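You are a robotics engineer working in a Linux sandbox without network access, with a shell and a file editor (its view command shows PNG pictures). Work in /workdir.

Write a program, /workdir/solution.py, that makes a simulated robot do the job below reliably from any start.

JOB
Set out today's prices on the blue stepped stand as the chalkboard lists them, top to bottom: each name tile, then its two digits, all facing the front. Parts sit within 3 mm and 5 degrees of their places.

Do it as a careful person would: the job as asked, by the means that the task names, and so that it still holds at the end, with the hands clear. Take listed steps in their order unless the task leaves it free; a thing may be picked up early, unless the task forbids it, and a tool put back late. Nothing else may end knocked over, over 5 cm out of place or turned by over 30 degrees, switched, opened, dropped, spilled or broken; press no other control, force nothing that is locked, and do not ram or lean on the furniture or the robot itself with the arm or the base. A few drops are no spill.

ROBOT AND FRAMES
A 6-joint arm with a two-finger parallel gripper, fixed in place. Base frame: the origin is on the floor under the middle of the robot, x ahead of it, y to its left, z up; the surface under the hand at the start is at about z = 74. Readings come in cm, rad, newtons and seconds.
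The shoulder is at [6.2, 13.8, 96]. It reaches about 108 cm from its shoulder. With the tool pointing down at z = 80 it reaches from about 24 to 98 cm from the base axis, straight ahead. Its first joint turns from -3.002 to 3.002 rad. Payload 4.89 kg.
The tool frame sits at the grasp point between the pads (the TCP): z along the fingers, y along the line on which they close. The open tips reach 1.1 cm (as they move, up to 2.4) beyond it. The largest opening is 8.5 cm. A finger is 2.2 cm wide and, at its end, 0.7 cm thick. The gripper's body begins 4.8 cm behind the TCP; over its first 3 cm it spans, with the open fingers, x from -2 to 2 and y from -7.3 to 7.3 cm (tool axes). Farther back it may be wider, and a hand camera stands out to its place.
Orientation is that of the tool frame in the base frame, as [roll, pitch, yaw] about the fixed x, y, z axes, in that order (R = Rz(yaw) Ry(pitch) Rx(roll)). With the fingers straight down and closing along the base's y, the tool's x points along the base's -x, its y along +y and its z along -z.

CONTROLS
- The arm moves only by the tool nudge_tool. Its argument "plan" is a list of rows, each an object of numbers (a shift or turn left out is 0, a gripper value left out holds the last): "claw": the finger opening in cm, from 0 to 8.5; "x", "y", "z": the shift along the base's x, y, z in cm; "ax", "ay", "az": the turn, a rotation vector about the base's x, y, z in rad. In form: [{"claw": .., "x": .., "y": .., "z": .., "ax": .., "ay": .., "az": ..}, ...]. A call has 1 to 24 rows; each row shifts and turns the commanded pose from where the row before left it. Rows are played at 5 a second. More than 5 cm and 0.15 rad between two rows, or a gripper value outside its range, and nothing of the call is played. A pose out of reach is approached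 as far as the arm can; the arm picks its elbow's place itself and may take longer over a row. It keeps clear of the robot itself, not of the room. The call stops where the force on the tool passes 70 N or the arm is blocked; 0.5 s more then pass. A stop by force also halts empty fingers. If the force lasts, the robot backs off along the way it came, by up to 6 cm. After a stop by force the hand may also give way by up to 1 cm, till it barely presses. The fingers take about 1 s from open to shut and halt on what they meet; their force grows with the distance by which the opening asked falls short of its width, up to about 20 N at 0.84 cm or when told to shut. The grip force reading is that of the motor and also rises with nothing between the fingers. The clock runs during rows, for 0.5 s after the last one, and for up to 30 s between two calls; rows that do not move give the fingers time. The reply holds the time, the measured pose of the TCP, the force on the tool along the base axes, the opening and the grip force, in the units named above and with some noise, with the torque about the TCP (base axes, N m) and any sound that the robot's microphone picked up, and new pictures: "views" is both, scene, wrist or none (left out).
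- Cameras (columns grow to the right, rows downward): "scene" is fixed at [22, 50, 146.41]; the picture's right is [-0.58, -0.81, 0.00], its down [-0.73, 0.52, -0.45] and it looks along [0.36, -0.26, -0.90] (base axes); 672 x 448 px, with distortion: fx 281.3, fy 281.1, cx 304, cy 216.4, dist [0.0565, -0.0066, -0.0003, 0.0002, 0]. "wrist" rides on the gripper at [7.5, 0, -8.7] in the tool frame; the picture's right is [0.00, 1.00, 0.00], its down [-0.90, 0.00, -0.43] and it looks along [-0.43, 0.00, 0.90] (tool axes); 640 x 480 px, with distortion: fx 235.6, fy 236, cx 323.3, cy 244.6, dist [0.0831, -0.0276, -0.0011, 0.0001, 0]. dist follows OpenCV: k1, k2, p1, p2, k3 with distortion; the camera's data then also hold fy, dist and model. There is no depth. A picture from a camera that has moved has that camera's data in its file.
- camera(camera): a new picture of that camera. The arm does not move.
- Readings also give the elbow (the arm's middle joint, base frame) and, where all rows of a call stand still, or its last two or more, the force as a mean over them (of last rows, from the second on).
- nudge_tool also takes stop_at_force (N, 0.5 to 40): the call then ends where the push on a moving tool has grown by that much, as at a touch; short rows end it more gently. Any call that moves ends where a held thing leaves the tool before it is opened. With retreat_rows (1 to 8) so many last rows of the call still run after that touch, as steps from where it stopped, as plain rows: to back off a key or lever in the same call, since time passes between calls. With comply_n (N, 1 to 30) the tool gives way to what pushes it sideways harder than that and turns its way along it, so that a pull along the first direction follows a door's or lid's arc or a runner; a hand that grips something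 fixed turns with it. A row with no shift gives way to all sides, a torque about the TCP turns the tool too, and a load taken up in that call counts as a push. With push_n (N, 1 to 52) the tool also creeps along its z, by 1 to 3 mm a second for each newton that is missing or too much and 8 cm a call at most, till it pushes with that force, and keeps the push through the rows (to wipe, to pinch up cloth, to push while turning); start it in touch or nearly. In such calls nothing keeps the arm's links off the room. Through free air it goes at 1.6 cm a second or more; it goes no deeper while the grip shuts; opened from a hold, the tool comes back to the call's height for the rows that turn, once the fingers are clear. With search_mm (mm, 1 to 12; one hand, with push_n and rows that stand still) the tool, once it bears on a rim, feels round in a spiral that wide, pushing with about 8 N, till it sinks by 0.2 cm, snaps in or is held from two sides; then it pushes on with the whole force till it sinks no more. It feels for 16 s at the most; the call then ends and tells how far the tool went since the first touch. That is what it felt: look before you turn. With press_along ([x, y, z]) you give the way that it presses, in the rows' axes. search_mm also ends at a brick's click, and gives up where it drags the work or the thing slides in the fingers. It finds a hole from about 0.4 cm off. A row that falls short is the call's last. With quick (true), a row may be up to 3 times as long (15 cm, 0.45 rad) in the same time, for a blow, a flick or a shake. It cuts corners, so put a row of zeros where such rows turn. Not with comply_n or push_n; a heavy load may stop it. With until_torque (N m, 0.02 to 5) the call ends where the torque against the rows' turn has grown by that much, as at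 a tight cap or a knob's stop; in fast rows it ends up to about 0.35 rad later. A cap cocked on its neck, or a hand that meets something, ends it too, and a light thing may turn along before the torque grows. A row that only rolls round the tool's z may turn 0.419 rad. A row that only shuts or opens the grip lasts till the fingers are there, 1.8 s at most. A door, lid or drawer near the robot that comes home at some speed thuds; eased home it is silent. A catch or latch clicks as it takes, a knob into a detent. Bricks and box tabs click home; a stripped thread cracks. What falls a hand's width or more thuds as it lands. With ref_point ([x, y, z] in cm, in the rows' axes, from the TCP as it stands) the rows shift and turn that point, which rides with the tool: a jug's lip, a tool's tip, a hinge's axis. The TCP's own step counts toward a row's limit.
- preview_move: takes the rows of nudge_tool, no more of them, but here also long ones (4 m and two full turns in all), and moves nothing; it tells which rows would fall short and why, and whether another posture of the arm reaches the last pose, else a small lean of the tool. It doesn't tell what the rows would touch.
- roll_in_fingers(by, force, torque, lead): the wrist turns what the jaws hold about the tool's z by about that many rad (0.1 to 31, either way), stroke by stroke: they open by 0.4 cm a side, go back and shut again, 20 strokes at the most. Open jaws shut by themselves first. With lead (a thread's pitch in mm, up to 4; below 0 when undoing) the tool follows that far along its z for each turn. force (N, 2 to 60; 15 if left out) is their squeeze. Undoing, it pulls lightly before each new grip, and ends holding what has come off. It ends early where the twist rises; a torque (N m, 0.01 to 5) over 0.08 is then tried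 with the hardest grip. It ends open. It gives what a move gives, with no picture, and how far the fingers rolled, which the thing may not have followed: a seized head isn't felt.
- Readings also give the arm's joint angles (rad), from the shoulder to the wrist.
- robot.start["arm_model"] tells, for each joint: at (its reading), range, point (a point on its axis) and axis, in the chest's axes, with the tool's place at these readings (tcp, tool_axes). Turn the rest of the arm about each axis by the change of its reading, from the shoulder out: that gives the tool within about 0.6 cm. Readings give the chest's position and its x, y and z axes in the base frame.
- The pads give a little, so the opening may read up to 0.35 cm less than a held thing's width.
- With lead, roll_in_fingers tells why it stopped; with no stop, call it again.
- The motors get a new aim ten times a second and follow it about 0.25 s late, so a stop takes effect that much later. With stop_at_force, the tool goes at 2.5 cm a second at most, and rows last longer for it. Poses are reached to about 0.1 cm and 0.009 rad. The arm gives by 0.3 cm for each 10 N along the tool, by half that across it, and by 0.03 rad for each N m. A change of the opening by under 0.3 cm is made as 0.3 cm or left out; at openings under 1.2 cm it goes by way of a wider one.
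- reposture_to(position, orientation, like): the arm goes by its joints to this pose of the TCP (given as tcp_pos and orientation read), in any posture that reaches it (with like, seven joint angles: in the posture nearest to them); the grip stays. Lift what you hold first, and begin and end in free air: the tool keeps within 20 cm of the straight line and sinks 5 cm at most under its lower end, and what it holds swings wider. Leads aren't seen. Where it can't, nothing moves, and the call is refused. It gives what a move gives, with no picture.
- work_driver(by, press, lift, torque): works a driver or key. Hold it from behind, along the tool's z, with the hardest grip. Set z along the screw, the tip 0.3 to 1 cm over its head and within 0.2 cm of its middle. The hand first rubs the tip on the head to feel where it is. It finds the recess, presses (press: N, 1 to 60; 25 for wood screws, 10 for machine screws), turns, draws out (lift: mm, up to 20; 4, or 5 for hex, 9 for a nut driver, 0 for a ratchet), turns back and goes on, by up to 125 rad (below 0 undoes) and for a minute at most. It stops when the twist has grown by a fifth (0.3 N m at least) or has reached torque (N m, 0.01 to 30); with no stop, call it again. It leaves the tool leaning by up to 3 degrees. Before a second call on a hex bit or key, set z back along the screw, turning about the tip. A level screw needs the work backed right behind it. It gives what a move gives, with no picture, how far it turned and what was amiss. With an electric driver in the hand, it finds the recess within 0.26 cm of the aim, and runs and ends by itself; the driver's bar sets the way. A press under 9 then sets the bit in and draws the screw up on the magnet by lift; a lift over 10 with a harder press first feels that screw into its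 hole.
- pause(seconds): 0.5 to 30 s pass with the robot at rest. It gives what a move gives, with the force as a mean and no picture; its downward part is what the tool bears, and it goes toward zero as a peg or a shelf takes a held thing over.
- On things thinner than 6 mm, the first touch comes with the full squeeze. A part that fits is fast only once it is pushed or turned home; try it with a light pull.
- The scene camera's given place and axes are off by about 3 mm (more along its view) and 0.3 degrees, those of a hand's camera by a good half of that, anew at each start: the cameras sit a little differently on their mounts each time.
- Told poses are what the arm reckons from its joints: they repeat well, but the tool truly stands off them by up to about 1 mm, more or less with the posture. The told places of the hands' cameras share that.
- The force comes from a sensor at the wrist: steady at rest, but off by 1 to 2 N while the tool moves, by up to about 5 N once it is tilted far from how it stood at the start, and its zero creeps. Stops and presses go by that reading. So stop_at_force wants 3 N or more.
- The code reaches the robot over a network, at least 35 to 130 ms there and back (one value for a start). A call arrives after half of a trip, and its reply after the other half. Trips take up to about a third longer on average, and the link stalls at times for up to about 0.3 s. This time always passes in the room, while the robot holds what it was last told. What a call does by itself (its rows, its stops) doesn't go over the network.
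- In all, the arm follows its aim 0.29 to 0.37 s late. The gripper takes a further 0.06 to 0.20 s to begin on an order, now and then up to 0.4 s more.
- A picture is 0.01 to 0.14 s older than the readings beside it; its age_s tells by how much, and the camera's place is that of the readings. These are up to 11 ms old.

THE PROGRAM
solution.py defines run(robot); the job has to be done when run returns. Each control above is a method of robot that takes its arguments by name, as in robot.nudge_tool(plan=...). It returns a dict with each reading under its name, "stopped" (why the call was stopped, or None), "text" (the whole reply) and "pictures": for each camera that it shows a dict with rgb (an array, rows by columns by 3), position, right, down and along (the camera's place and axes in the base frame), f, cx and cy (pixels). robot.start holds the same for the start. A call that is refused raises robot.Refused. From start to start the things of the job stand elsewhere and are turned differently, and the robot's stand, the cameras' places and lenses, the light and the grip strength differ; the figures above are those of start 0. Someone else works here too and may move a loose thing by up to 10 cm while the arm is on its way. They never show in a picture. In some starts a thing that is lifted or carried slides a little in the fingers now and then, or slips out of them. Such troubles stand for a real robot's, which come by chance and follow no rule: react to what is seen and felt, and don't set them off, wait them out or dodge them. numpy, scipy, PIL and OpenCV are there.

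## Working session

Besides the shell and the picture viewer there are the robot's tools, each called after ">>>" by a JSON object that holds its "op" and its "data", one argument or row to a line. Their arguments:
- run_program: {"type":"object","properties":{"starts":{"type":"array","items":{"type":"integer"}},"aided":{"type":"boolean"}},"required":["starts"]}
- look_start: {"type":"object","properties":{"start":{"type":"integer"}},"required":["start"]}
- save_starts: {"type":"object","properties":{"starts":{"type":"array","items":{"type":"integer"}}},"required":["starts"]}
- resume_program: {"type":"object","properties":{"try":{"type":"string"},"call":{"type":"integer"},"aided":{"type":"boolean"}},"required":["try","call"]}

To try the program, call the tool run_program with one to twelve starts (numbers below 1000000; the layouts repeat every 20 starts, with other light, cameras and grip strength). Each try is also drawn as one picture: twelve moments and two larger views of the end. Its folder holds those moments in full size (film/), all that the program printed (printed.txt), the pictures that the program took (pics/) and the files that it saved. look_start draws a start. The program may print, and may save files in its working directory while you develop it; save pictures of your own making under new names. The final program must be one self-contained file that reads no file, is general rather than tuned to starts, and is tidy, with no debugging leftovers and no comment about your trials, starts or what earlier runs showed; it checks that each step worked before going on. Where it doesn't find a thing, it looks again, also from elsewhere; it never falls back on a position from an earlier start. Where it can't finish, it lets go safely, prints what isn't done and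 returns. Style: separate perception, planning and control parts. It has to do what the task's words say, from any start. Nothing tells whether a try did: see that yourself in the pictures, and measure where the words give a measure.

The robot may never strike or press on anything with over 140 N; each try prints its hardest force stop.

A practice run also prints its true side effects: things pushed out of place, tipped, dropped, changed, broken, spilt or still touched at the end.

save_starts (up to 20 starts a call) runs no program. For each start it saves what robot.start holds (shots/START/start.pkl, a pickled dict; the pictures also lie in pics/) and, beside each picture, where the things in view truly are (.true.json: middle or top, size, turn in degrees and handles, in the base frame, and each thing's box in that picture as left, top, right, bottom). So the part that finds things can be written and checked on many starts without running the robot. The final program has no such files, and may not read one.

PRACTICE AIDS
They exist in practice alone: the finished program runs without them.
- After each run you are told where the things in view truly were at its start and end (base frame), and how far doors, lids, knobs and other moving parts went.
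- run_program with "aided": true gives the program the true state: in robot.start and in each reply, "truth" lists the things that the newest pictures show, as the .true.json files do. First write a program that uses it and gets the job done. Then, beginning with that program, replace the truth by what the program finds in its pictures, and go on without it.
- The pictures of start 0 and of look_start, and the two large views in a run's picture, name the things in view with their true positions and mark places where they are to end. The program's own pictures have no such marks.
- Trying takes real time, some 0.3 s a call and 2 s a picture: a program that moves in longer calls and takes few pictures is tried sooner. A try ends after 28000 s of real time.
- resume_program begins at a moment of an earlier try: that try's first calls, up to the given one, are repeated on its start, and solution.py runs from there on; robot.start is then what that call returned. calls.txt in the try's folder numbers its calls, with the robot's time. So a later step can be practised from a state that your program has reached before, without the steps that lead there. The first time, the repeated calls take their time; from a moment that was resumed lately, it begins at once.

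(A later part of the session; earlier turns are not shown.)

```bash
cd /workdir && wc -l src/*.py dev/wrap.py && cat dev/mk.sh dev/wrap.py dev/sum.sh
```

```text
   226 src/10_base.py
    96 src/15_world.py
   241 src/20_views.py
   103 src/30_fixtures.py
   302 src/40_tiles.py
    54 src/45_racks.py
   144 src/50_reading.py
   107 src/60_arm.py
   247 src/65_plan.py
   102 src/70_ctl.py
   218 src/80_survey.py
   178 src/90_job.py
    85 dev/wrap.py
  2103 total
#!/bin/bash
# usage: mk.sh final | mk.sh None | mk.sh "(chance, first row, last row)"
cd /workdir
if [ "$1" = final ]; then cat src/*.py > solution.py; else (cat src/*.py; sed "s/DROPS_HERE/$1/" dev/wrap.py) > solution.py; fi
python -c "import ast;ast.parse(open('solution.py').read())" && python -m pyflakes solution.py 2>/dev/null | head


# ------------------------------------------------------------------ development wrapper
import pickle as _pk, inspect as _ins, contextlib as _ctx, traceback as _tb, time as _time, functools as _ft
_DROPS = DROPS_HERE
_S = {}
def _ps(p): return None if p is None else f'({p[0,3]:.2f},{p[1,3]:.2f},{p[2,3]:.2f},y{np.degrees(yaw_of(p)):.1f},up{np.round(p[2,:3],2).tolist()})'
def _tag():
    names=[f.function for f in _ins.stack(0)][2:]
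    return '/'.join(n for n in names[::-1] if n not in('run','_run','w','play','follow','shoot','look','keep','nudge_tool','<module>','<listcomp>','main','runpy') and not n.startswith('_'))
def _tn(t): return f'{t.kind[0]}{_S["world"].tiles.index(t)}{t.slot}'
class Spy:
    def __init__(s,robot): s.r=robot; s.start=robot.start; s.Refused=robot.Refused; s.log=[]; s.last=robot.start; s.keep(robot.start,{})
    def keep(s,r,kw):
        q={k:v for k,v in r.items() if k!='pictures'}
        q['pictures']={k:{a:b for a,b in p.items() if a!='rgb'} for k,p in r.get('pictures',{}).items()}
        q['tag']=_tag() or 'start'; q['kw']=kw; s.log.append(q); s.last=r
        if q['pictures'] and 'world' in _S:
            w=_S['world'];q['world']=dict(stand=w.stand,board=w.board,racks=dict(w.racks),tiles=[(t.pose,t.up_known) for t in w.tiles],mount=_S['arm'].mount if 'arm' in _S else None,cur=_S.get('cur'),grip=_S['move'].grip if _S.get('move') else None)
        if r.get('stopped'): print(f'    [{len(s.log)-1}] STOP',q['tag'][-40:],r['clock'],r['stopped'][:70],r['tcp_pos'],r['wrist_force'],r['width'])
        return r
    def nudge_tool(s,**kw):
        if _DROPS and _S.get('drop') and ('try_to_set/go' in _tag() or _tag().endswith('take') and 'stop_at_force' not in kw and len(_S['arm'].load.poses)) :
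            n=_S['drop']-len(kw['plan'])
            if n<=0:
                k=max(_S['drop']-1,0);plan=kw['plan'];_S['drop']=0
                if k: s.keep(s.r.nudge_tool(plan=plan[:k]),dict(plan=plan[:k]))
                print('    DEV opens the fingers at',s.last['tcp_pos'])
                rows=[dict(plan[k],claw=min(8.5,s.last['width']+1.5))]+plan[k+1:k+3]
                s.keep(s.r.nudge_tool(plan=rows),dict(plan=rows))
                r=s.keep(s.r.nudge_tool(plan=[dict(z=2.)]),dict(plan=[dict(z=2.)]));r['stopped']='dev drop';return r
            _S['drop']=n
        return s.keep(s.r.nudge_tool(**kw),kw)
    def camera(s,**kw): return s.keep(s.r.camera(**kw),kw)
def _log(owner,name,fmt):
    g=globals();f=getattr(owner,name) if owner else g[name]
    def w(*a,**k):
        t=_time.process_time();r=f(*a,**k)
        m=fmt(a,r)
        if m: print(f'  [{len(_S["spy"].log)-1}] {name}',m,f'{_time.process_time()-t:.1f}s' if _time.process_time()-t>.5 else '',flush=True)
        return r
    setattr(owner,name,w) if owner else g.__setitem__(name,w)
def _fit(f): return f'share {f.share:.2f} n{f.matched} fill {f.fill:.2f}'+('' if f.good else ' BAD')
def _d(a,b):
    d=np.linalg.inv(a)@b;return f'd {np.round(d[:3,3]*10,1).tolist()}mm {np.round(np.degrees(Rotation.from_matrix(d[:3,:3]).as_rotvec()),1).tolist()}deg'
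_log(None,'track_tile',lambda a,r:f'{_ins.stack(0)[3].function}/{_ins.stack(0)[2].function} {_tn(a[1])} {_fit(r)} {_d(a[2],r.pose)}')
_log(None,'solve_tile',lambda a,r:f'{_tn(a[1])} {len(a[0])} views {_fit(r)} {_ps(r.pose)} gap {a[1].box(r.pose).gaps(a[2].boxes(a[1]))[0]:.2f}')
_log(None,'stray_places',lambda a,r:str([(round(s,2),p.round().tolist()) for s,p in r]))
_log(None,'orient_tile',lambda a,r:f'{_ps(r[0])} {r[1]} {[round(ink_likeness(tile_ink(a[0],a[1],a[2]@h,a[3]),a[1].print),2) for h in HALF_TURNS]}')
_log(None,'fit_stand',lambda a,r:f'{_fit(r)} {_d(a[1],r.pose)}'+('' if r.mount is None else f' {_ps(r.pose)} mount {r.mount.round(3).tolist()}'))
_log(None,'fit_board',lambda a,r:f'{_fit(r)} {_ps(r.pose)}')
_log(None,'fit_rack',lambda a,r:f'{a[1]} {len(a[0])} views {_fit(r)} {_ps(r.pose)} {_d(a[2],r.pose)}')
_log(None,'search_pose',lambda a,r:f'{_ins.stack(0)[2].function} {r[0]:.2f} {_ps(r[1])}' if a[7]<.5 else '')
_log(None,'linear_sum_assignment',lambda a,r:f'costs {a[0][r].round(2).tolist()} cols {r[1].tolist()} next {[round(float(min(c for c in row if c>v+1e-9)),2) if (row>v).any() else 0 for row,v in zip(a[0],a[0][r])]}')
_log(None,'read_board',lambda a,r:'' if r else 'NONE')
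_log(Planner,'route',lambda a,r:'' if r else f'NONE {_ps(a[1])} {_ps(a[2])}')
_log(Planner,'vantage',lambda a,r:'' if r is not None else f'NONE {a[1].round(1)} {a[2:5]}')
_log(Planner,'can_set',lambda a,r:'' if r or _ins.stack(0)[2].function=='direct_move' else 'NO')
_log(Planner,'parking_spot',lambda a,r:str(_ps(r)))
_log(None,'shows_print',lambda a,r:(lambda l:f'{_tn(a[1])} {l:.2f} {r}' if l<.88 or not r else '')(ink_likeness(tile_ink(a[0],a[1],a[1].pose,a[2]),a[1].print)))
_log(Arm,'home_in',lambda a,r:f'{((carry(a[0].pose,a[2])-carry(a[1],a[2]))*10).round(1)}' if _ins.stack(0)[2].function=='lower' else '')
_log(Setter,'lower',lambda a,r:f'{"ok" if r else "FAILED"} {_d(a[1],a[0].arm.pose)} F {a[0].arm.reply["wrist_force"]}')
_log(Arm,'feel_for_slot',lambda a,r:a[0].reply['text'].split('\n')[-1][:120])
_rng=np.random.default_rng(int(_time.time()))
def _nm(a,r):
    t=a[1];_S['cur']=_S['world'].tiles.index(t);_S['move']=r
    if _DROPS and r is not None and r.spot is None and t not in _S.setdefault('dropped',[]) and _rng.random()<_DROPS[0]:
        _S['dropped'].append(t);_S['drop']=int(_rng.integers(*_DROPS[1:]))
    else: _S['drop']=0
    return f'MOVE {_tn(t)} t={_S["spy"].last["clock"]} from {_ps(t.pose)} known {t.up_known} '+('NONE' if r is None else f'w{r.width:.1f} o{r.opening:.1f} side {r.grip[0,0]:.1f} tilt {np.degrees(tilt_of(t.pose@r.grip)):.0f} to {_ps(r.spot)}')
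_log(Planner,'next_move',_nm)
_si=Setter.__init__
def _init(s,arm,planner,surveyor,world): _S.update(arm=arm,world=world);_si(s,arm,planner,surveyor,world)
Setter.__init__=_init
_run=run
def run(robot):
    spy=_S['spy']=Spy(robot)
    with open('out.txt','w') as o, _ctx.redirect_stdout(o):
        try: _run(spy)
        except Exception: print('CRASH',_tb.format_exc())
        finally:
            w=_S['world'];print('END clock',spy.last['clock'],'calls',len(spy.log))
            _pk.dump(spy.log,open('log.pkl','wb'))
            _pk.dump(dict(stand=w.stand,board=w.board,racks=w.racks,backdrop=w.backdrop,mount=_S['arm'].mount,tiles=[dict(t.__dict__,paint=None if t.paint is None else t.paint.astype(np.float32)) for t in w.tiles]),open('world.pkl','wb'))
    print(''.join(open('out.txt').readlines()[-2:])[:400])
#!/bin/bash
# the unusual lines of a run's log
for d in "$@"; do echo "== $d"; grep -vE "home_in|search_pose|fit_stand share (0.[7-9]|1.0).*deg $|(confirm|check_grip).*share (0.[6-9]|1.0).*fill (0.[6-9]|1.0).*d \[-?[01]\.[0-9], -?[01]\.[0-9], -?[01]\.[0-9]\]|lower ok|STOP.*try_to_set/lower.*changed by|MOVE.*,77.40,.*known True w1.4 o3.4.*tilt 0 to None" $d/out.txt | sed 's/up\[-\?0.0, -\?0.0, 1.0\]/U/g' | cut -c1-${W:-190} | head -${N:-60}; done
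```

```bash
cd /workdir && cat src/10_base.py src/15_world.py
```

```text
"""Set out the chalkboard's prices on the stepped stand.

Lengths are in cm, angles in rad. A pose is a 4x4 matrix. In the frame of a tile, of the stand
and of the board, x runs to the reader's right, y to the back and z up.
"""
from dataclasses import dataclass, field
from itertools import chain, product

import cv2
import numpy as np
from scipy.ndimage import binary_fill_holes, gaussian_filter, gaussian_filter1d, maximum_filter
from scipy.optimize import linear_sum_assignment
from scipy.spatial.transform import Rotation

# =============================================================================================
# What the things and the hand look like
# =============================================================================================

TABLE_Z = 74.0

TILE_LENGTH = {"name": 10.0, "digit": 3.6}
TILE_THICK, TILE_HIGH = 1.4, 5.6

# A rack's origin is on the table under its middle.
RACK_LONG, RACK_DEEP, RACK_FLOOR, RACK_HIGH = 25.0, 17.5, 0.6, 1.6
GROOVES, GROOVE_WIDE, RAIL_WIDE = (-7.0, 0.0, 7.0), 1.7, 0.9
RACK_PLACES = {"name": (-6.5, 6.5), "digit": (-9.9, -3.3, 3.3, 9.9)}

# The stand's origin is the middle of the rim of its lowest name slot.
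STEPS, STEP_DEEP, STEP_RISE = 5, 4.4, 2.2
STAND_LEFT, STAND_RIGHT, STAND_MIDDLE = -6.3, 18.7, (6.2, 8.8, 4.4)
SLOTS = (("name", 0.0), ("digit", 8.2), ("digit", 12.8))
RIM_OVER_TABLE, RIM_MARGIN, SLOT_DEEP = 3.0, 0.163, 1.4

# The board's origin is the middle of its slate.
SLATE_WIDE, SLATE_HIGH, BOARD_FRAME = 36.0, 30.0, 1.2
BOARD_LEAN, SLATE_OVER_TABLE = np.radians(24.0), 15.85

CAMERA_IN_TOOL = np.array([7.5, 0.0, -8.7])
CAMERA_PITCH = np.radians(25.5)
FULL_OPEN = 8.5


def tip_reach(opening):
    """How far the finger tips stand beyond the TCP."""
    return 2.4 - 1.3 * (opening / FULL_OPEN) ** 2.3


def hand_parts(opening):
    """Corners of the convex pieces of the palm and, after it, the fingers, in the tool frame."""
    pad, tip = opening / 2, tip_reach(opening)
    parts = [box_corners((-2.0, -4.0, -9.0), (2.0, 4.0, -6.4))]
    for side in (-1, 1):
        finger = box_corners((-1.1, pad, tip - 3.8), (1.1, pad + 1.3, tip))
        joint = box_corners((-1.9, pad, tip - 6.4), (1.9, pad + 1.3, tip - 4.0))
        outer = box_corners((-1.3, pad, tip - 5.9), (1.3, pad + 3.2, tip - 4.6))
        root = box_corners((-1.9, 0.7, -9.0), (1.9, 2.0, -8.0))
        knuckle = box_corners((-0.9, 5.0, -9.5), (0.9, 6.9, -7.5))
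        parts += [np.vstack(group) * (1, side, 1) for group in
                  ((finger,), (joint, outer), (joint, root), (outer, knuckle))]
    return parts


# =============================================================================================
# Geometry
# =============================================================================================

X_AXIS, Y_AXIS, Z_AXIS = np.eye(3)


def make_pose(position=(0, 0, 0), rotation=np.eye(3)):
    """One pose or, given stacks of positions or rotations, a stack of them."""
    stack = np.broadcast_shapes(np.shape(position)[:-1], np.shape(rotation)[:-2])
    pose = np.zeros(stack + (4, 4))
    pose[..., :3, :3], pose[..., :3, 3], pose[..., 3, 3] = rotation, position, 1.0
    return pose


def turn(axis, angle):
    return Rotation.from_euler(axis, angle).as_matrix()


def upright(x, y, z, yaw):
    return make_pose((x, y, z), turn("z", yaw))


def shifted(pose, offset):
    """The pose moved along its own axes."""
    return pose @ make_pose(offset)


def raised(pose, height):
    return make_pose((0, 0, height)) @ pose


def perturbed(pose, change):
    """The pose moved by change[:3] and turned by the vector change[3:], in its own axes."""
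    change = np.asarray(change, float)
    return pose @ make_pose(change[..., :3], Rotation.from_rotvec(change[..., 3:]).as_matrix())


def carry(pose, points):
    return np.asarray(points, float) @ pose[:3, :3].T + pose[:3, 3]


def yaw_of(pose):
    return np.arctan2(pose[1, 0], pose[0, 0])


def wrap(angle):
    return (angle + np.pi) % (2 * np.pi) - np.pi


def unit(vectors):
    return vectors / np.maximum(np.linalg.norm(vectors, axis=-1, keepdims=True), 1e-9)


def apart(a, b):
    return np.linalg.norm(a[:3, 3] - b[:3, 3])


def turned(a, b):
    return Rotation.from_matrix(a[:3, :3] @ b[:3, :3].T).magnitude()


def agree(a, b, distance, degrees):
    return apart(a, b) < distance and turned(a, b) < np.radians(degrees)


def lowest_point(poses, half):
    return poses[..., 2, 3] - np.abs(poses[..., 2, :3]) @ half


def grid(xs, ys, zs):
    return np.stack(np.meshgrid(xs, ys, zs, indexing="ij"), -1).reshape(-1, 3).astype(float)


def box_corners(low, high):
    return grid(*zip(low, high))


def tile_size(kind):
    return np.array([TILE_LENGTH[kind], TILE_THICK, TILE_HIGH])


def slot_rim(step, column):
    """Middle of a slot's rim in the stand's frame; step 0 is the lowest."""
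    return np.array([SLOTS[column][1], step * STEP_DEEP, step * STEP_RISE])


def seated_pose(stand, step, column):
    return shifted(stand, slot_rim(step, column) + (0, 0, TILE_HIGH / 2 - SLOT_DEEP))


def slate_pose(board):
    """The slate's own frame: its face is the plane y = 0."""
    return board @ make_pose(rotation=turn("x", -BOARD_LEAN))


def tool_pose(reply):
    return make_pose(reply["tcp_pos"], Rotation.from_euler("xyz", reply["orientation"]).as_matrix())


class Boxes:
    """A set of boxes, each with a pose and half sizes."""

    def __init__(self, poses=(), halves=()):
        self.poses = np.reshape(poses, (-1, 4, 4))
        self.halves = np.reshape(halves, (-1, 3))

    @classmethod
    def spanning(cls, limits):
        """Boxes along the axes, from (low corner, high corner) pairs."""
        limits = np.sort(np.array(limits, float), axis=1)
        return cls([make_pose(pair.mean(0)) for pair in limits], (limits[:, 1] - limits[:, 0]) / 2)

    def __add__(self, other):
        return Boxes(np.r_[self.poses, other.poses], np.r_[self.halves, other.halves])

    def at(self, poses):
        """The set carried to one pose or, one copy after the other, to several."""
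        poses = np.reshape(poses, (-1, 1, 4, 4))
        return Boxes(poses @ self.poses, np.tile(self.halves, (len(poses), 1)))

    def grown(self, margin):
        return Boxes(self.poses, self.halves + margin)

    def near(self, point, reach):
        local = np.einsum("nij,ni->nj", self.poses[:, :3, :3], point - self.poses[:, :3, 3])
        close = np.linalg.norm(np.maximum(np.abs(local) - self.halves, 0), axis=1) < reach
        return Boxes(self.poses[close], self.halves[close])

    def first_hit(self, eye, rays):
        """After how many of its own lengths each ray from `eye` meets a box."""
        hits = np.full(len(rays), np.inf)
        for pose, half in zip(self.poses, self.halves):
            origin, ways = (eye - pose[:3, 3]) @ pose[:3, :3], rays @ pose[:3, :3] + 1e-12
            middle, width = -origin / ways, half / np.abs(ways)
            enter, leave = (middle - width).max(1), (middle + width).min(1)
            hits = np.where((enter < leave) & (enter > 0), np.minimum(hits, enter), hits)
        return hits

    def gaps(self, other, enough=3.0):
        """For each box, its least distance from the other set, up to `enough`; below 0 inside."""
        offsets = self.poses[None, :, :3, 3] - other.poses[:, None, :3, 3]
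        local = np.abs(offsets @ other.poses[:, :3, :3]) - other.halves[:, None]
        rough = np.linalg.norm(np.maximum(local, 0), axis=2)
        theirs, mine = np.nonzero(rough < np.linalg.norm(self.halves, axis=1) + enough)
        a, b = (poses[:, :3, :3].transpose(0, 2, 1) for poses in
                (self.poses[mine], other.poses[theirs]))
        crossed = np.cross(a[:, :, None], b[:, None, :]).reshape(-1, 9, 3)
        axes = np.concatenate([a, b, unit(crossed)], 1)
        spans = sum((np.abs(axes @ sides.transpose(0, 2, 1)) * halves[:, None]).sum(2)
                    for sides, halves in ((a, self.halves[mine]), (b, other.halves[theirs])))
        along = np.abs((axes * offsets[theirs, mine][:, None]).sum(2)) - spans
        along[np.linalg.norm(axes, axis=2) < 0.5] = -np.inf
        gaps = np.full(len(self.poses), float(enough))
        np.minimum.at(gaps, mine, along.max(1, initial=-np.inf))
        return gaps

    def room(self, poses, obstacles, enough=3.0):
        """The set's least distance from the obstacles when it is at each of these poses."""
        poses = np.reshape(poses, (-1, 4, 4))
        gaps = [self.at(batch).gaps(obstacles, enough)
                for batch in np.array_split(poses, len(poses) // 200 + 1)]
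        return np.concatenate(gaps).reshape(len(poses), len(self.poses)).min(1)


# =============================================================================================
# The world as far as it is known
# =============================================================================================

TABLE_BOXES = Boxes.spanning([((-100, -200, TABLE_Z - 50), (250, 200, TABLE_Z))])
STAND_BOXES = Boxes.spanning(
    [((STAND_LEFT, (step - 0.5) * STEP_DEEP, -RIM_OVER_TABLE),
      (STAND_RIGHT, (step + 0.5) * STEP_DEEP, step * STEP_RISE)) for step in range(STEPS)]
    + [((STAND_LEFT - 2.3, 7.7, -RIM_OVER_TABLE), (STAND_RIGHT + 2.3, 9.9, 0.5 - RIM_OVER_TABLE))])
RACK_BOXES = Boxes.spanning(
    [((-RACK_LONG / 2, -RACK_DEEP / 2, 0), (RACK_LONG / 2, RACK_DEEP / 2, RACK_FLOOR))]
    + [((-RACK_LONG / 2, y + side * GROOVE_WIDE / 2, 0),
        (RACK_LONG / 2, y + side * (GROOVE_WIDE / 2 + RAIL_WIDE), RACK_HIGH))
       for y in GROOVES for side in (-1, 1)])
BOARD_BOXES = (Boxes([shifted(slate_pose(np.eye(4)), (0, 0.3, 0))],
                     [(SLATE_WIDE / 2 + BOARD_FRAME, 1.0, SLATE_HIGH / 2 + BOARD_FRAME)])
               + Boxes.spanning([((x - 0.8, -10.0, -SLATE_OVER_TABLE), (x + 0.8, 10.5, -13.6))
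                                 for x in (-11.0, 11.0)]))


@dataclass(eq=False)
class Tile:
    kind: str
    place: np.ndarray               # where it stands at first, in the frame of its rack
    slot: tuple = None              # its step and column on the stand; None for a spare tile
    pose: np.ndarray = None         # None while it is in the hand or mislaid
    last_seen: np.ndarray = None    # where to look for it when it is mislaid
    up_known: bool = True           # False where it may really be upside down
    paint: np.ndarray = None        # how common each colour is on it
    print: np.ndarray = None        # picture of the ink on its face

    @property
    def half(self):
        return tile_size(self.kind) / 2

    def box(self, pose=None):
        return Boxes(self.pose if pose is None else pose, self.half)

    def mislay(self, place):
        self.pose, self.last_seen = None, np.array(place)

    def stands_at(self, pose):
        return self.pose is not None and self.up_known and agree(self.pose, pose, 0.5, 6)


@dataclass
class World:
    stand: np.ndarray = None
    board: np.ndarray = None
    racks: dict = field(default_factory=dict)
    tiles: list = field(default_factory=list)
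    backdrop: np.ndarray = None     # how common each colour is around the tiles

    def home(self, tile):
        return shifted(self.racks[tile.kind], tile.place)

    def goal(self, tile):
        return self.home(tile) if tile.slot is None else seated_pose(self.stand, *tile.slot)

    def in_rack(self, kind):
        return [tile for tile in self.tiles if tile.kind == kind and tile.stands_at(self.home(tile))]

    def move_stand(self, pose):
        """Give the stand, and with it the tiles set on it, a new pose."""
        riders = [tile for tile in self.tiles if tile.slot and tile.stands_at(self.goal(tile))]
        self.stand = pose
        for tile in riders:
            tile.pose = self.goal(tile)

    def tile_boxes(self, without=None):
        return sum((other.box() for other in self.others(without)), Boxes())

    def others(self, tile=None):
        return [other for other in self.tiles if other is not tile and other.pose is not None]

    def look_alikes(self, tile):
        return sum((other.box() for other in self.others(tile)
                    if other.kind == tile.kind == "digit"), Boxes())

    def things(self, without=None):
        """All that stands on the table."""
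        boxes = RACK_BOXES.at(list(self.racks.values()))
        for shape, pose in ((STAND_BOXES, self.stand), (BOARD_BOXES, self.board)):
            if pose is not None:
                boxes += shape.at(pose)
        return boxes + self.tile_boxes(without)

    def boxes(self, without=None):
        return TABLE_BOXES + self.things(without)

    def has_room(self, tile, pose):
        """Whether a tile can be at this pose, sunk in nothing but a slot."""
        hard = TABLE_BOXES + RACK_BOXES.at(list(self.racks.values())) + self.tile_boxes(tile)
        return tile.box(pose).gaps(hard)[0] > -0.45
```

```bash
cd /workdir && cat src/90_job.py src/80_survey.py
```

```text
# =============================================================================================
# Control: handling the tiles
# =============================================================================================

CARRY_Z = TABLE_Z + RACK_FLOOR + TILE_HIGH + 2.3    # a carried tile's foot clears the racks' tiles
MOVES_PER_TILE, TRIES_PER_SLOT, ROUNDS = 12, 4, 3


class Setter:
    """Brings tiles to their goals."""

    def __init__(self, arm, planner, surveyor, world):
        self.arm, self.planner, self.surveyor, self.world = arm, planner, surveyor, world

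    def bring(self, tile):
        """Get a tile to its goal from wherever and however it lies."""
        for _ in range(MOVES_PER_TILE):
            if tile.pose is None and not self.surveyor.find_again(tile):
                return
            if tile.stands_at(self.world.goal(tile)):
                return
            move = self.planner.next_move(tile)
            if move is None:
                return
            if self.take(tile, move):
                self.set_down(tile, move)

    def take(self, tile, move):
        """Grip and lift a tile. Where that fails, the tile counts as mislaid."""
        arm, place = self.arm, tile.pose[:3, 3]
        if not (arm.go(shifted(tile.pose @ move.grip, (0, 0, -HOVER)), move.opening)
                and self.surveyor.confirm(tile, [arm.look()])):
            tile.mislay(place)
            return False
        tool = tile.pose @ move.grip
        lift = max(CARRY_Z - lowest_point(tile.pose, tile.half), 3.0)
        tile.mislay(place)
        arm.home_in(shifted(tool, (0, 0, -3.0)))
        arm.follow([tool], stride=0.4, stop_at_force=5)
        if apart(arm.pose, tool) < 0.4:
            arm.set_fingers(0)
        if not arm.holds(move.width) or apart(arm.pose, tool) > 0.6:
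            self.let_go(move.opening)
            return False
        arm.load = tile.box(np.linalg.inv(move.grip))
        arm.follow([raised(tool, 2.5), self.planner.lifted(tool, tool[2, 3] + lift)], stride=2.5)
        return True

    def let_go(self, opening):
        self.arm.set_fingers(opening)
        self.arm.load = Boxes()
        self.arm.follow([shifted(self.arm.aim, (0, 0, -HOVER))], stride=2.0)

    def set_down(self, tile, move):
        """Stand the held tile where the move says or, failing that, on the bare table."""
        arm = self.arm
        for attempt in range(2 * TRIES_PER_SLOT):
            if not arm.holds(move.width):
                break
            if attempt == TRIES_PER_SLOT or not self.planner.can_set(tile, move):
                move.spot = self.planner.parking_spot(tile, move, arm.aim)
                if move.spot is None:
                    break
            if self.try_to_set(tile, move, attempt):
                self.release(tile, move)
                return
        tile.mislay(np.r_[arm.pose[:2, 3], TABLE_Z + 3.0])
        if arm.holds(move.width):
            self.abandon(move.opening)
        else:
            arm.load = Boxes()
            arm.follow([self.planner.lifted(arm.aim, arm.aim[2, 3] + 3.0)])

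    def try_to_set(self, tile, move, attempt):
        """Lower the held tile. True if it is then seen to stand right; else it is raised again."""
        arm, world, surveyor = self.arm, self.world, self.surveyor
        to_slot = move.spot is None and tile.slot is not None
        target = move.target(tile, world)
        if not arm.go(raised(target @ move.grip, OVER + 0.5 * attempt), to_slot=to_slot and not attempt):
            return False
        seen = surveyor.check_grip(tile, move)
        if not arm.holds(move.width) or not self.planner.can_set(tile, move) or (to_slot and not seen):
            return False
        if to_slot:
            stand = surveyor.check_stand()
            if stand is None:
                surveyor.find_stand_again()
                return False
            target = seated_pose(stand, *tile.slot)
        tool = target @ move.grip
        foot = carry(np.linalg.inv(tool), np.r_[target[:2, 3], lowest_point(target, tile.half)])
        if self.lower(tool, foot, 0.0 if move.spot is not None else SLOT_DEEP, feel=attempt > 0):
            seen = surveyor.check_grip(tile, move)
            if arm.holds(move.width) and (seen or not to_slot) and agree(arm.pose @ np.linalg.inv(move.grip), target, 0.45, 8):
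                return True
        if arm.holds(move.width):
            arm.follow([raised(arm.aim, 2.5)], stride=1.0)
        return False

    def lower(self, tool, foot, depth, feel):
        """Go down by touch, through a rim `depth` higher if there is one. True if it got down."""
        arm = self.arm

        def height():
            return arm.pose[2, 3] - tool[2, 3]

        if not arm.home_in(raised(tool, depth + 0.6), foot):
            return False
        if depth:
            arm.follow([raised(tool, depth - 0.6)], stride=0.2, stop_at_force=3.5)
            if height() > depth - 0.4 and feel and arm.opening > 1.0:
                arm.feel_for_slot()
            if height() > depth - 0.4:
                return False
        arm.follow([raised(arm.aim, -height() - 0.2)], stride=0.2, stop_at_force=5 if depth else 3.5)
        return height() < 0.4

    def release(self, tile, move):
        """Let go of a tile that stands, and look whether it stays so."""
        self.let_go(move.width + RELEASE if move.spot is None else move.opening)
        tile.pose = move.target(tile, self.world)
        if not self.surveyor.confirm(tile, [self.arm.look()]):
            tile.mislay(tile.pose[:3, 3])
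        elif not tile.up_known:
            self.surveyor.read_tile(tile, [])

    def abandon(self, opening):
        """Lower what the hand holds till it touches, on the bare table if it can, and let go."""
        arm = self.arm
        arm.go(make_pose((*carry(self.world.stand, (6, -14, 0))[:2], CARRY_Z + 10), arm.aim[:3, :3]))
        arm.follow([raised(arm.aim, TABLE_Z - arm.aim[2, 3])], stride=0.3, stop_at_force=3.5)
        self.let_go(opening)


# =============================================================================================
# The job
# =============================================================================================

def undone(world):
    """The tiles that are not as they should be: those for the stand in order, then upset spares."""
    listed = sorted((tile for tile in world.tiles if tile.slot),
                    key=lambda tile: (-tile.slot[0], tile.slot[1]))
    return ([tile for tile in listed if not tile.stands_at(world.goal(tile))]
            + [tile for tile in world.tiles
               if not tile.slot and (tile.pose is None or tile.pose[2, 2] < 0.95)])


def describe(tile):
    if tile.slot is None:
        return f"a spare {tile.kind} tile is not back in its rack"
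    part = ("name", "first digit", "second digit")[tile.slot[1]]
    return f"the {part} of line {STEPS - tile.slot[0]} is not in its slot"


def run(robot):
    world = World()
    planner = Planner(Kinematics(robot.start), world)
    arm = Arm(robot, planner)
    surveyor = Surveyor(arm, world)
    setter = Setter(arm, planner, surveyor, world)
    problems = []
    try:
        surveyor.survey()
        for _ in range(ROUNDS):
            for tile in undone(world):
                setter.bring(tile)
            surveyor.inspect()
            if not undone(world):
                break
    except (NotDone, robot.Refused) as trouble:
        problems.append(str(trouble))
        if len(arm.load.poses):
            setter.abandon(arm.opening + 1.0)
    arm.go(planner.kinematics.rest_tool)
    problems += [describe(tile) for tile in undone(world)]
    print("Not done: " + "; ".join(problems) if problems else "The prices are set out.")


# =============================================================================================
# Control: looking around
# =============================================================================================

QUARTER = np.pi / 2


class NotDone(Exception):
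    """The job cannot go on."""


class Surveyor:
    """Takes the pictures that perception needs, and keeps the world up to date with them."""

    def __init__(self, arm, world):
        self.arm, self.world = arm, world
        self.bearing = 0.0      # in which direction the work lies
        self.gallery = []       # the views that show what the table looks like

    def overview(self, swing=0.0, height=112.0):
        """Three wide views of the table from the hand, held high."""
        views = []
        for side, tilt in ((0.45, 0.3), (0.0, 0.5), (-0.45, 0.3)):
            heading = self.bearing + swing + side
            if self.arm.go(make_pose(turn("z", heading) @ (54, 0, height), hand_rotation(heading, tilt))):
                views.append(self.arm.look())
        return views

    def survey(self):
        """Find the stand, the board and the racks, and settle which tile goes where."""
        scene = View(self.arm.reply["pictures"]["scene"])
        stand = find_stand([scene, self.arm.view()])
        for swing, height in ((0.0, 112.0), (0.3, 118.0), (-0.3, 118.0), (0.7, 112.0), (-0.7, 112.0)):
            if stand is not None:
                self.bearing = np.arctan2(*carry(stand, STAND_MIDDLE)[1::-1])
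            wide = self.overview(swing, height)
            stand = find_stand([scene] + wide)
            if stand is not None and self.sketch(stand, scene, wide) and self.measure_stand(wide):
                break
        else:
            raise NotDone("the stand, the board and the two racks were not all found")
        self.gallery += wide
        for change in (0.0, 0.3, -0.3, 0.55):
            entries = self.read_prices(wide, change)
            if all([self.read_rack(kind, change) for kind in TILE_LENGTH]) and entries:
                chosen = match_tiles(entries, self.world.tiles)
                if chosen:
                    break
        else:
            raise NotDone("the board and the tiles could not be read")
        for slot, tile in chosen.items():
            tile.slot = slot
        self.world.backdrop = backdrop_colours(self.gallery, self.world)

    def sketch(self, stand, scene, wide):
        """Rough poses of the board and the racks, good enough to keep clear of them."""
        board = find_board(wide)
        racks = {kind: find_rack([scene] + wide, kind, rack_places(kind),
                                 carry(stand, STAND_MIDDLE), 45.0, yaw_of(stand), QUARTER)
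                 for kind in TILE_LENGTH}
        if board is None or any(rack is None for rack in racks.values()):
            return False
        world = self.world
        world.stand, world.board, world.racks = stand, fit_board(wide, board).pose, racks
        world.tiles = [Tile(kind, place, pose=shifted(rack, place))
                       for kind, rack in racks.items() for place in rack_places(kind)]
        return True

    def measure_stand(self, wide):
        """Fit the stand, and with it how the hand camera sits on its mount."""
        stand, yaw = self.world.stand, yaw_of(self.world.stand)
        close = self.arm.look_at(carry(stand, STAND_MIDDLE), [
            (yaw, 1.3, 22), (yaw + QUARTER, 1.2, 22), (yaw + 2 * QUARTER, 1.3, 22)])
        if len(close) < 2:
            return False
        fit = fit_stand(wide + close, centre_stand(close, stand), (6, 4, 2.5, 2),
                        (1, 1, 0, 0, 0, 0.05), self.world.tile_boxes(), self.arm.mount)
        if fit.share < 0.6:
            return False
        self.world.move_stand(fit.pose)
        self.arm.mount = fit.mount
        self.gallery += close
        return True

    def find_stand_again(self):
        wide = self.overview()
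        stand = find_stand(wide + [self.arm.scene_view()])
        if stand is not None:
            self.world.move_stand(stand)
        if stand is None or not self.measure_stand(wide):
            raise NotDone("the stand was not found again")

    def read_prices(self, wide, change):
        facing = yaw_of(self.world.board) + QUARTER + change
        views = self.arm.look_at(self.world.board[:3, 3], [(facing, 0.75, 38), (facing + 0.35, 0.55, 40)])
        self.world.board = fit_board(wide + views, self.world.board).pose
        return read_board(views, self.world)

    def measure_rack(self, kind, tiles, change=0.0):
        """Fit a rack by the tiles that stand in it. Returns the views, or None without a fit."""
        rack, places = self.world.racks[kind], np.array([tile.place for tile in tiles])
        facing = yaw_of(rack) + QUARTER + change
        views = self.arm.look_at(carry(rack, (0, 0, 3.4)), [(facing, 1.35, 29)])
        for side in (-6, 6):
            views += self.arm.look_at(carry(rack, (side, 0, 3.4)), [(facing, 0.92, 25)])
        rack = find_rack(views, kind, places, rack[:2, 3], 13.0, yaw_of(rack), 0.6) if views else None
        fit = None if rack is None else fit_rack(views, kind, rack, places)
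        if fit is None or not fit.good:
            return None
        self.world.racks[kind] = fit.pose
        for tile in tiles:
            tile.pose = self.world.home(tile)
        return views

    def read_rack(self, kind, change):
        """Learn the paint and the print of each tile in a rack, from the side that shows it."""
        tiles = [tile for tile in self.world.tiles if tile.kind == kind]
        for _ in range(2):
            views = self.measure_rack(kind, tiles, change)
            if views is None:
                return False
            self.gallery += views
            for tile in tiles:
                tile.paint = paint_colours(views, tile, self.world)
                tile.print = tile_ink(views, tile, tile.pose, self.world)
            if 2 * sum(lettering(tile.print) is not None for tile in tiles) > len(tiles):
                return True
            self.world.racks[kind] = self.world.racks[kind] @ upright(0, 0, 0, np.pi)
        return False

    def confirm(self, tile, views):
        """Whether these views show the tile about where it is thought to be; refines its pose."""
        fit = track_tile(views, tile, tile.pose, self.world, resting_wander(tile.pose))
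        if fit.good and agree(fit.pose, tile.pose, 0.7, 12):
            tile.pose = fit.pose
            return True
        return False

    def check_grip(self, tile, move):
        """Look how the held tile sits in the fingers, and note it in the move. False if unclear."""
        self.arm.shoot()
        tool = self.arm.pose
        fit = track_tile([self.arm.view(between_fingers=True)], tile, tool @ np.linalg.inv(move.grip),
                         self.world, gripped_wander(move.grip))
        if fit.good:
            move.grip = np.linalg.inv(fit.pose) @ tool
            self.arm.load = tile.box(np.linalg.inv(move.grip))
        return fit.good

    def check_stand(self):
        """The stand as the last picture shows it, or None where it is not as thought."""
        cover = self.world.tile_boxes() + self.arm.load.at(self.arm.pose)
        fit = fit_stand([self.arm.view()], self.world.stand, (4, 2.5, 2),
                        (0.15, 0.15, 0.05, 0, 0, 0.003), cover)
        return fit.pose if fit.share > 0.55 or fit.seen < 10 else None

    def find_again(self, tile):
        """Look for a mislaid tile: in its rack, near where it was last seen, then all over."""
        if np.linalg.norm(tile.last_seen - self.world.home(tile)[:3, 3]) < 1.0:
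            views = self.measure_rack(tile.kind, self.world.in_rack(tile.kind) + [tile])
            if views and self.confirm(tile, views) and shows_print(views, tile, self.world):
                return True
            tile.pose = None
        tried = []
        for views in self.searches(tile.last_seen):
            found = [(np.linalg.norm(place - tile.last_seen) - 30 * score, place) for view in views
                     for score, place in stray_places(view, tile, self.world)]
            for _, place in sorted(found, key=lambda entry: entry[0])[:4]:
                if all(np.linalg.norm(place - old) > 3.0 for old in tried):
                    tried.append(place)
                    if self.examine(tile, place):
                        return True
        return False

    def searches(self, place):
        heading = np.arctan2(place[1], place[0])
        yield self.arm.look_at(place, [(heading, 1.35, 30)])
        yield self.arm.look_at(place, [(heading + side, 1.0, 32) for side in (-1.6, 1.6)])
        yield self.overview()
        yield self.overview(0.7) + self.overview(-0.7) + [self.arm.scene_view()]

    def examine(self, tile, place):
        """Find how a tile lies near this place, and which way round. False if it is not there."""
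        heading, views = np.arctan2(place[1], place[0]), []
        for sides in ((0.0, -1.2, 1.2), (2.3, -2.3)):
            views += self.arm.look_at(place, [(heading + side, 1.1, 23) for side in sides])
            fit = solve_tile(views, tile, self.world, place) if len(views) > 1 else None
            if fit is None or fit.fill < 0 or fit.share < 0.3:
                return False
            if fit.good and fit.share > 0.55 and self.world.has_room(tile, fit.pose):
                tile.pose = settled(fit.pose, tile.half)
                self.read_tile(tile, views)
                return True
        return False

    def read_tile(self, tile, views):
        """Settle which way round a tile is, looking at each face in turn while its print is unseen."""
        tile.pose, tile.up_known = orient_tile(views, tile, tile.pose, self.world)
        for back in (tile.pose[:3, 1], -tile.pose[:3, 1]):
            if not tile.up_known and abs(back[2]) < 0.8:
                wish = (np.arctan2(back[1], back[0]), 0.8, 21)
                views = views + self.arm.look_at(tile.pose[:3, 3], [wish])
                tile.pose, tile.up_known = orient_tile(views, tile, tile.pose, self.world)

    def inspect(self):
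        """Look over the stand and the spare tiles; mislay each that is not seen as it should be."""
        world = self.world
        groups = [([tile for tile in world.others() if tile.slot], world.stand, STAND_MIDDLE)]
        groups += [([tile for tile in world.others() if not tile.slot and tile.kind == kind],
                    rack, (0, 0, 3.4)) for kind, rack in world.racks.items()]
        for tiles, frame, middle in groups:
            facing = yaw_of(frame) + QUARTER
            views = self.arm.look_at(carry(frame, middle), [(facing + side, 0.85, 29) for side in (-0.4, 0.4)])
            for tile in tiles if views else ():
                if not shows_print(views, tile, world):
                    tile.mislay(tile.pose[:3, 3])
```

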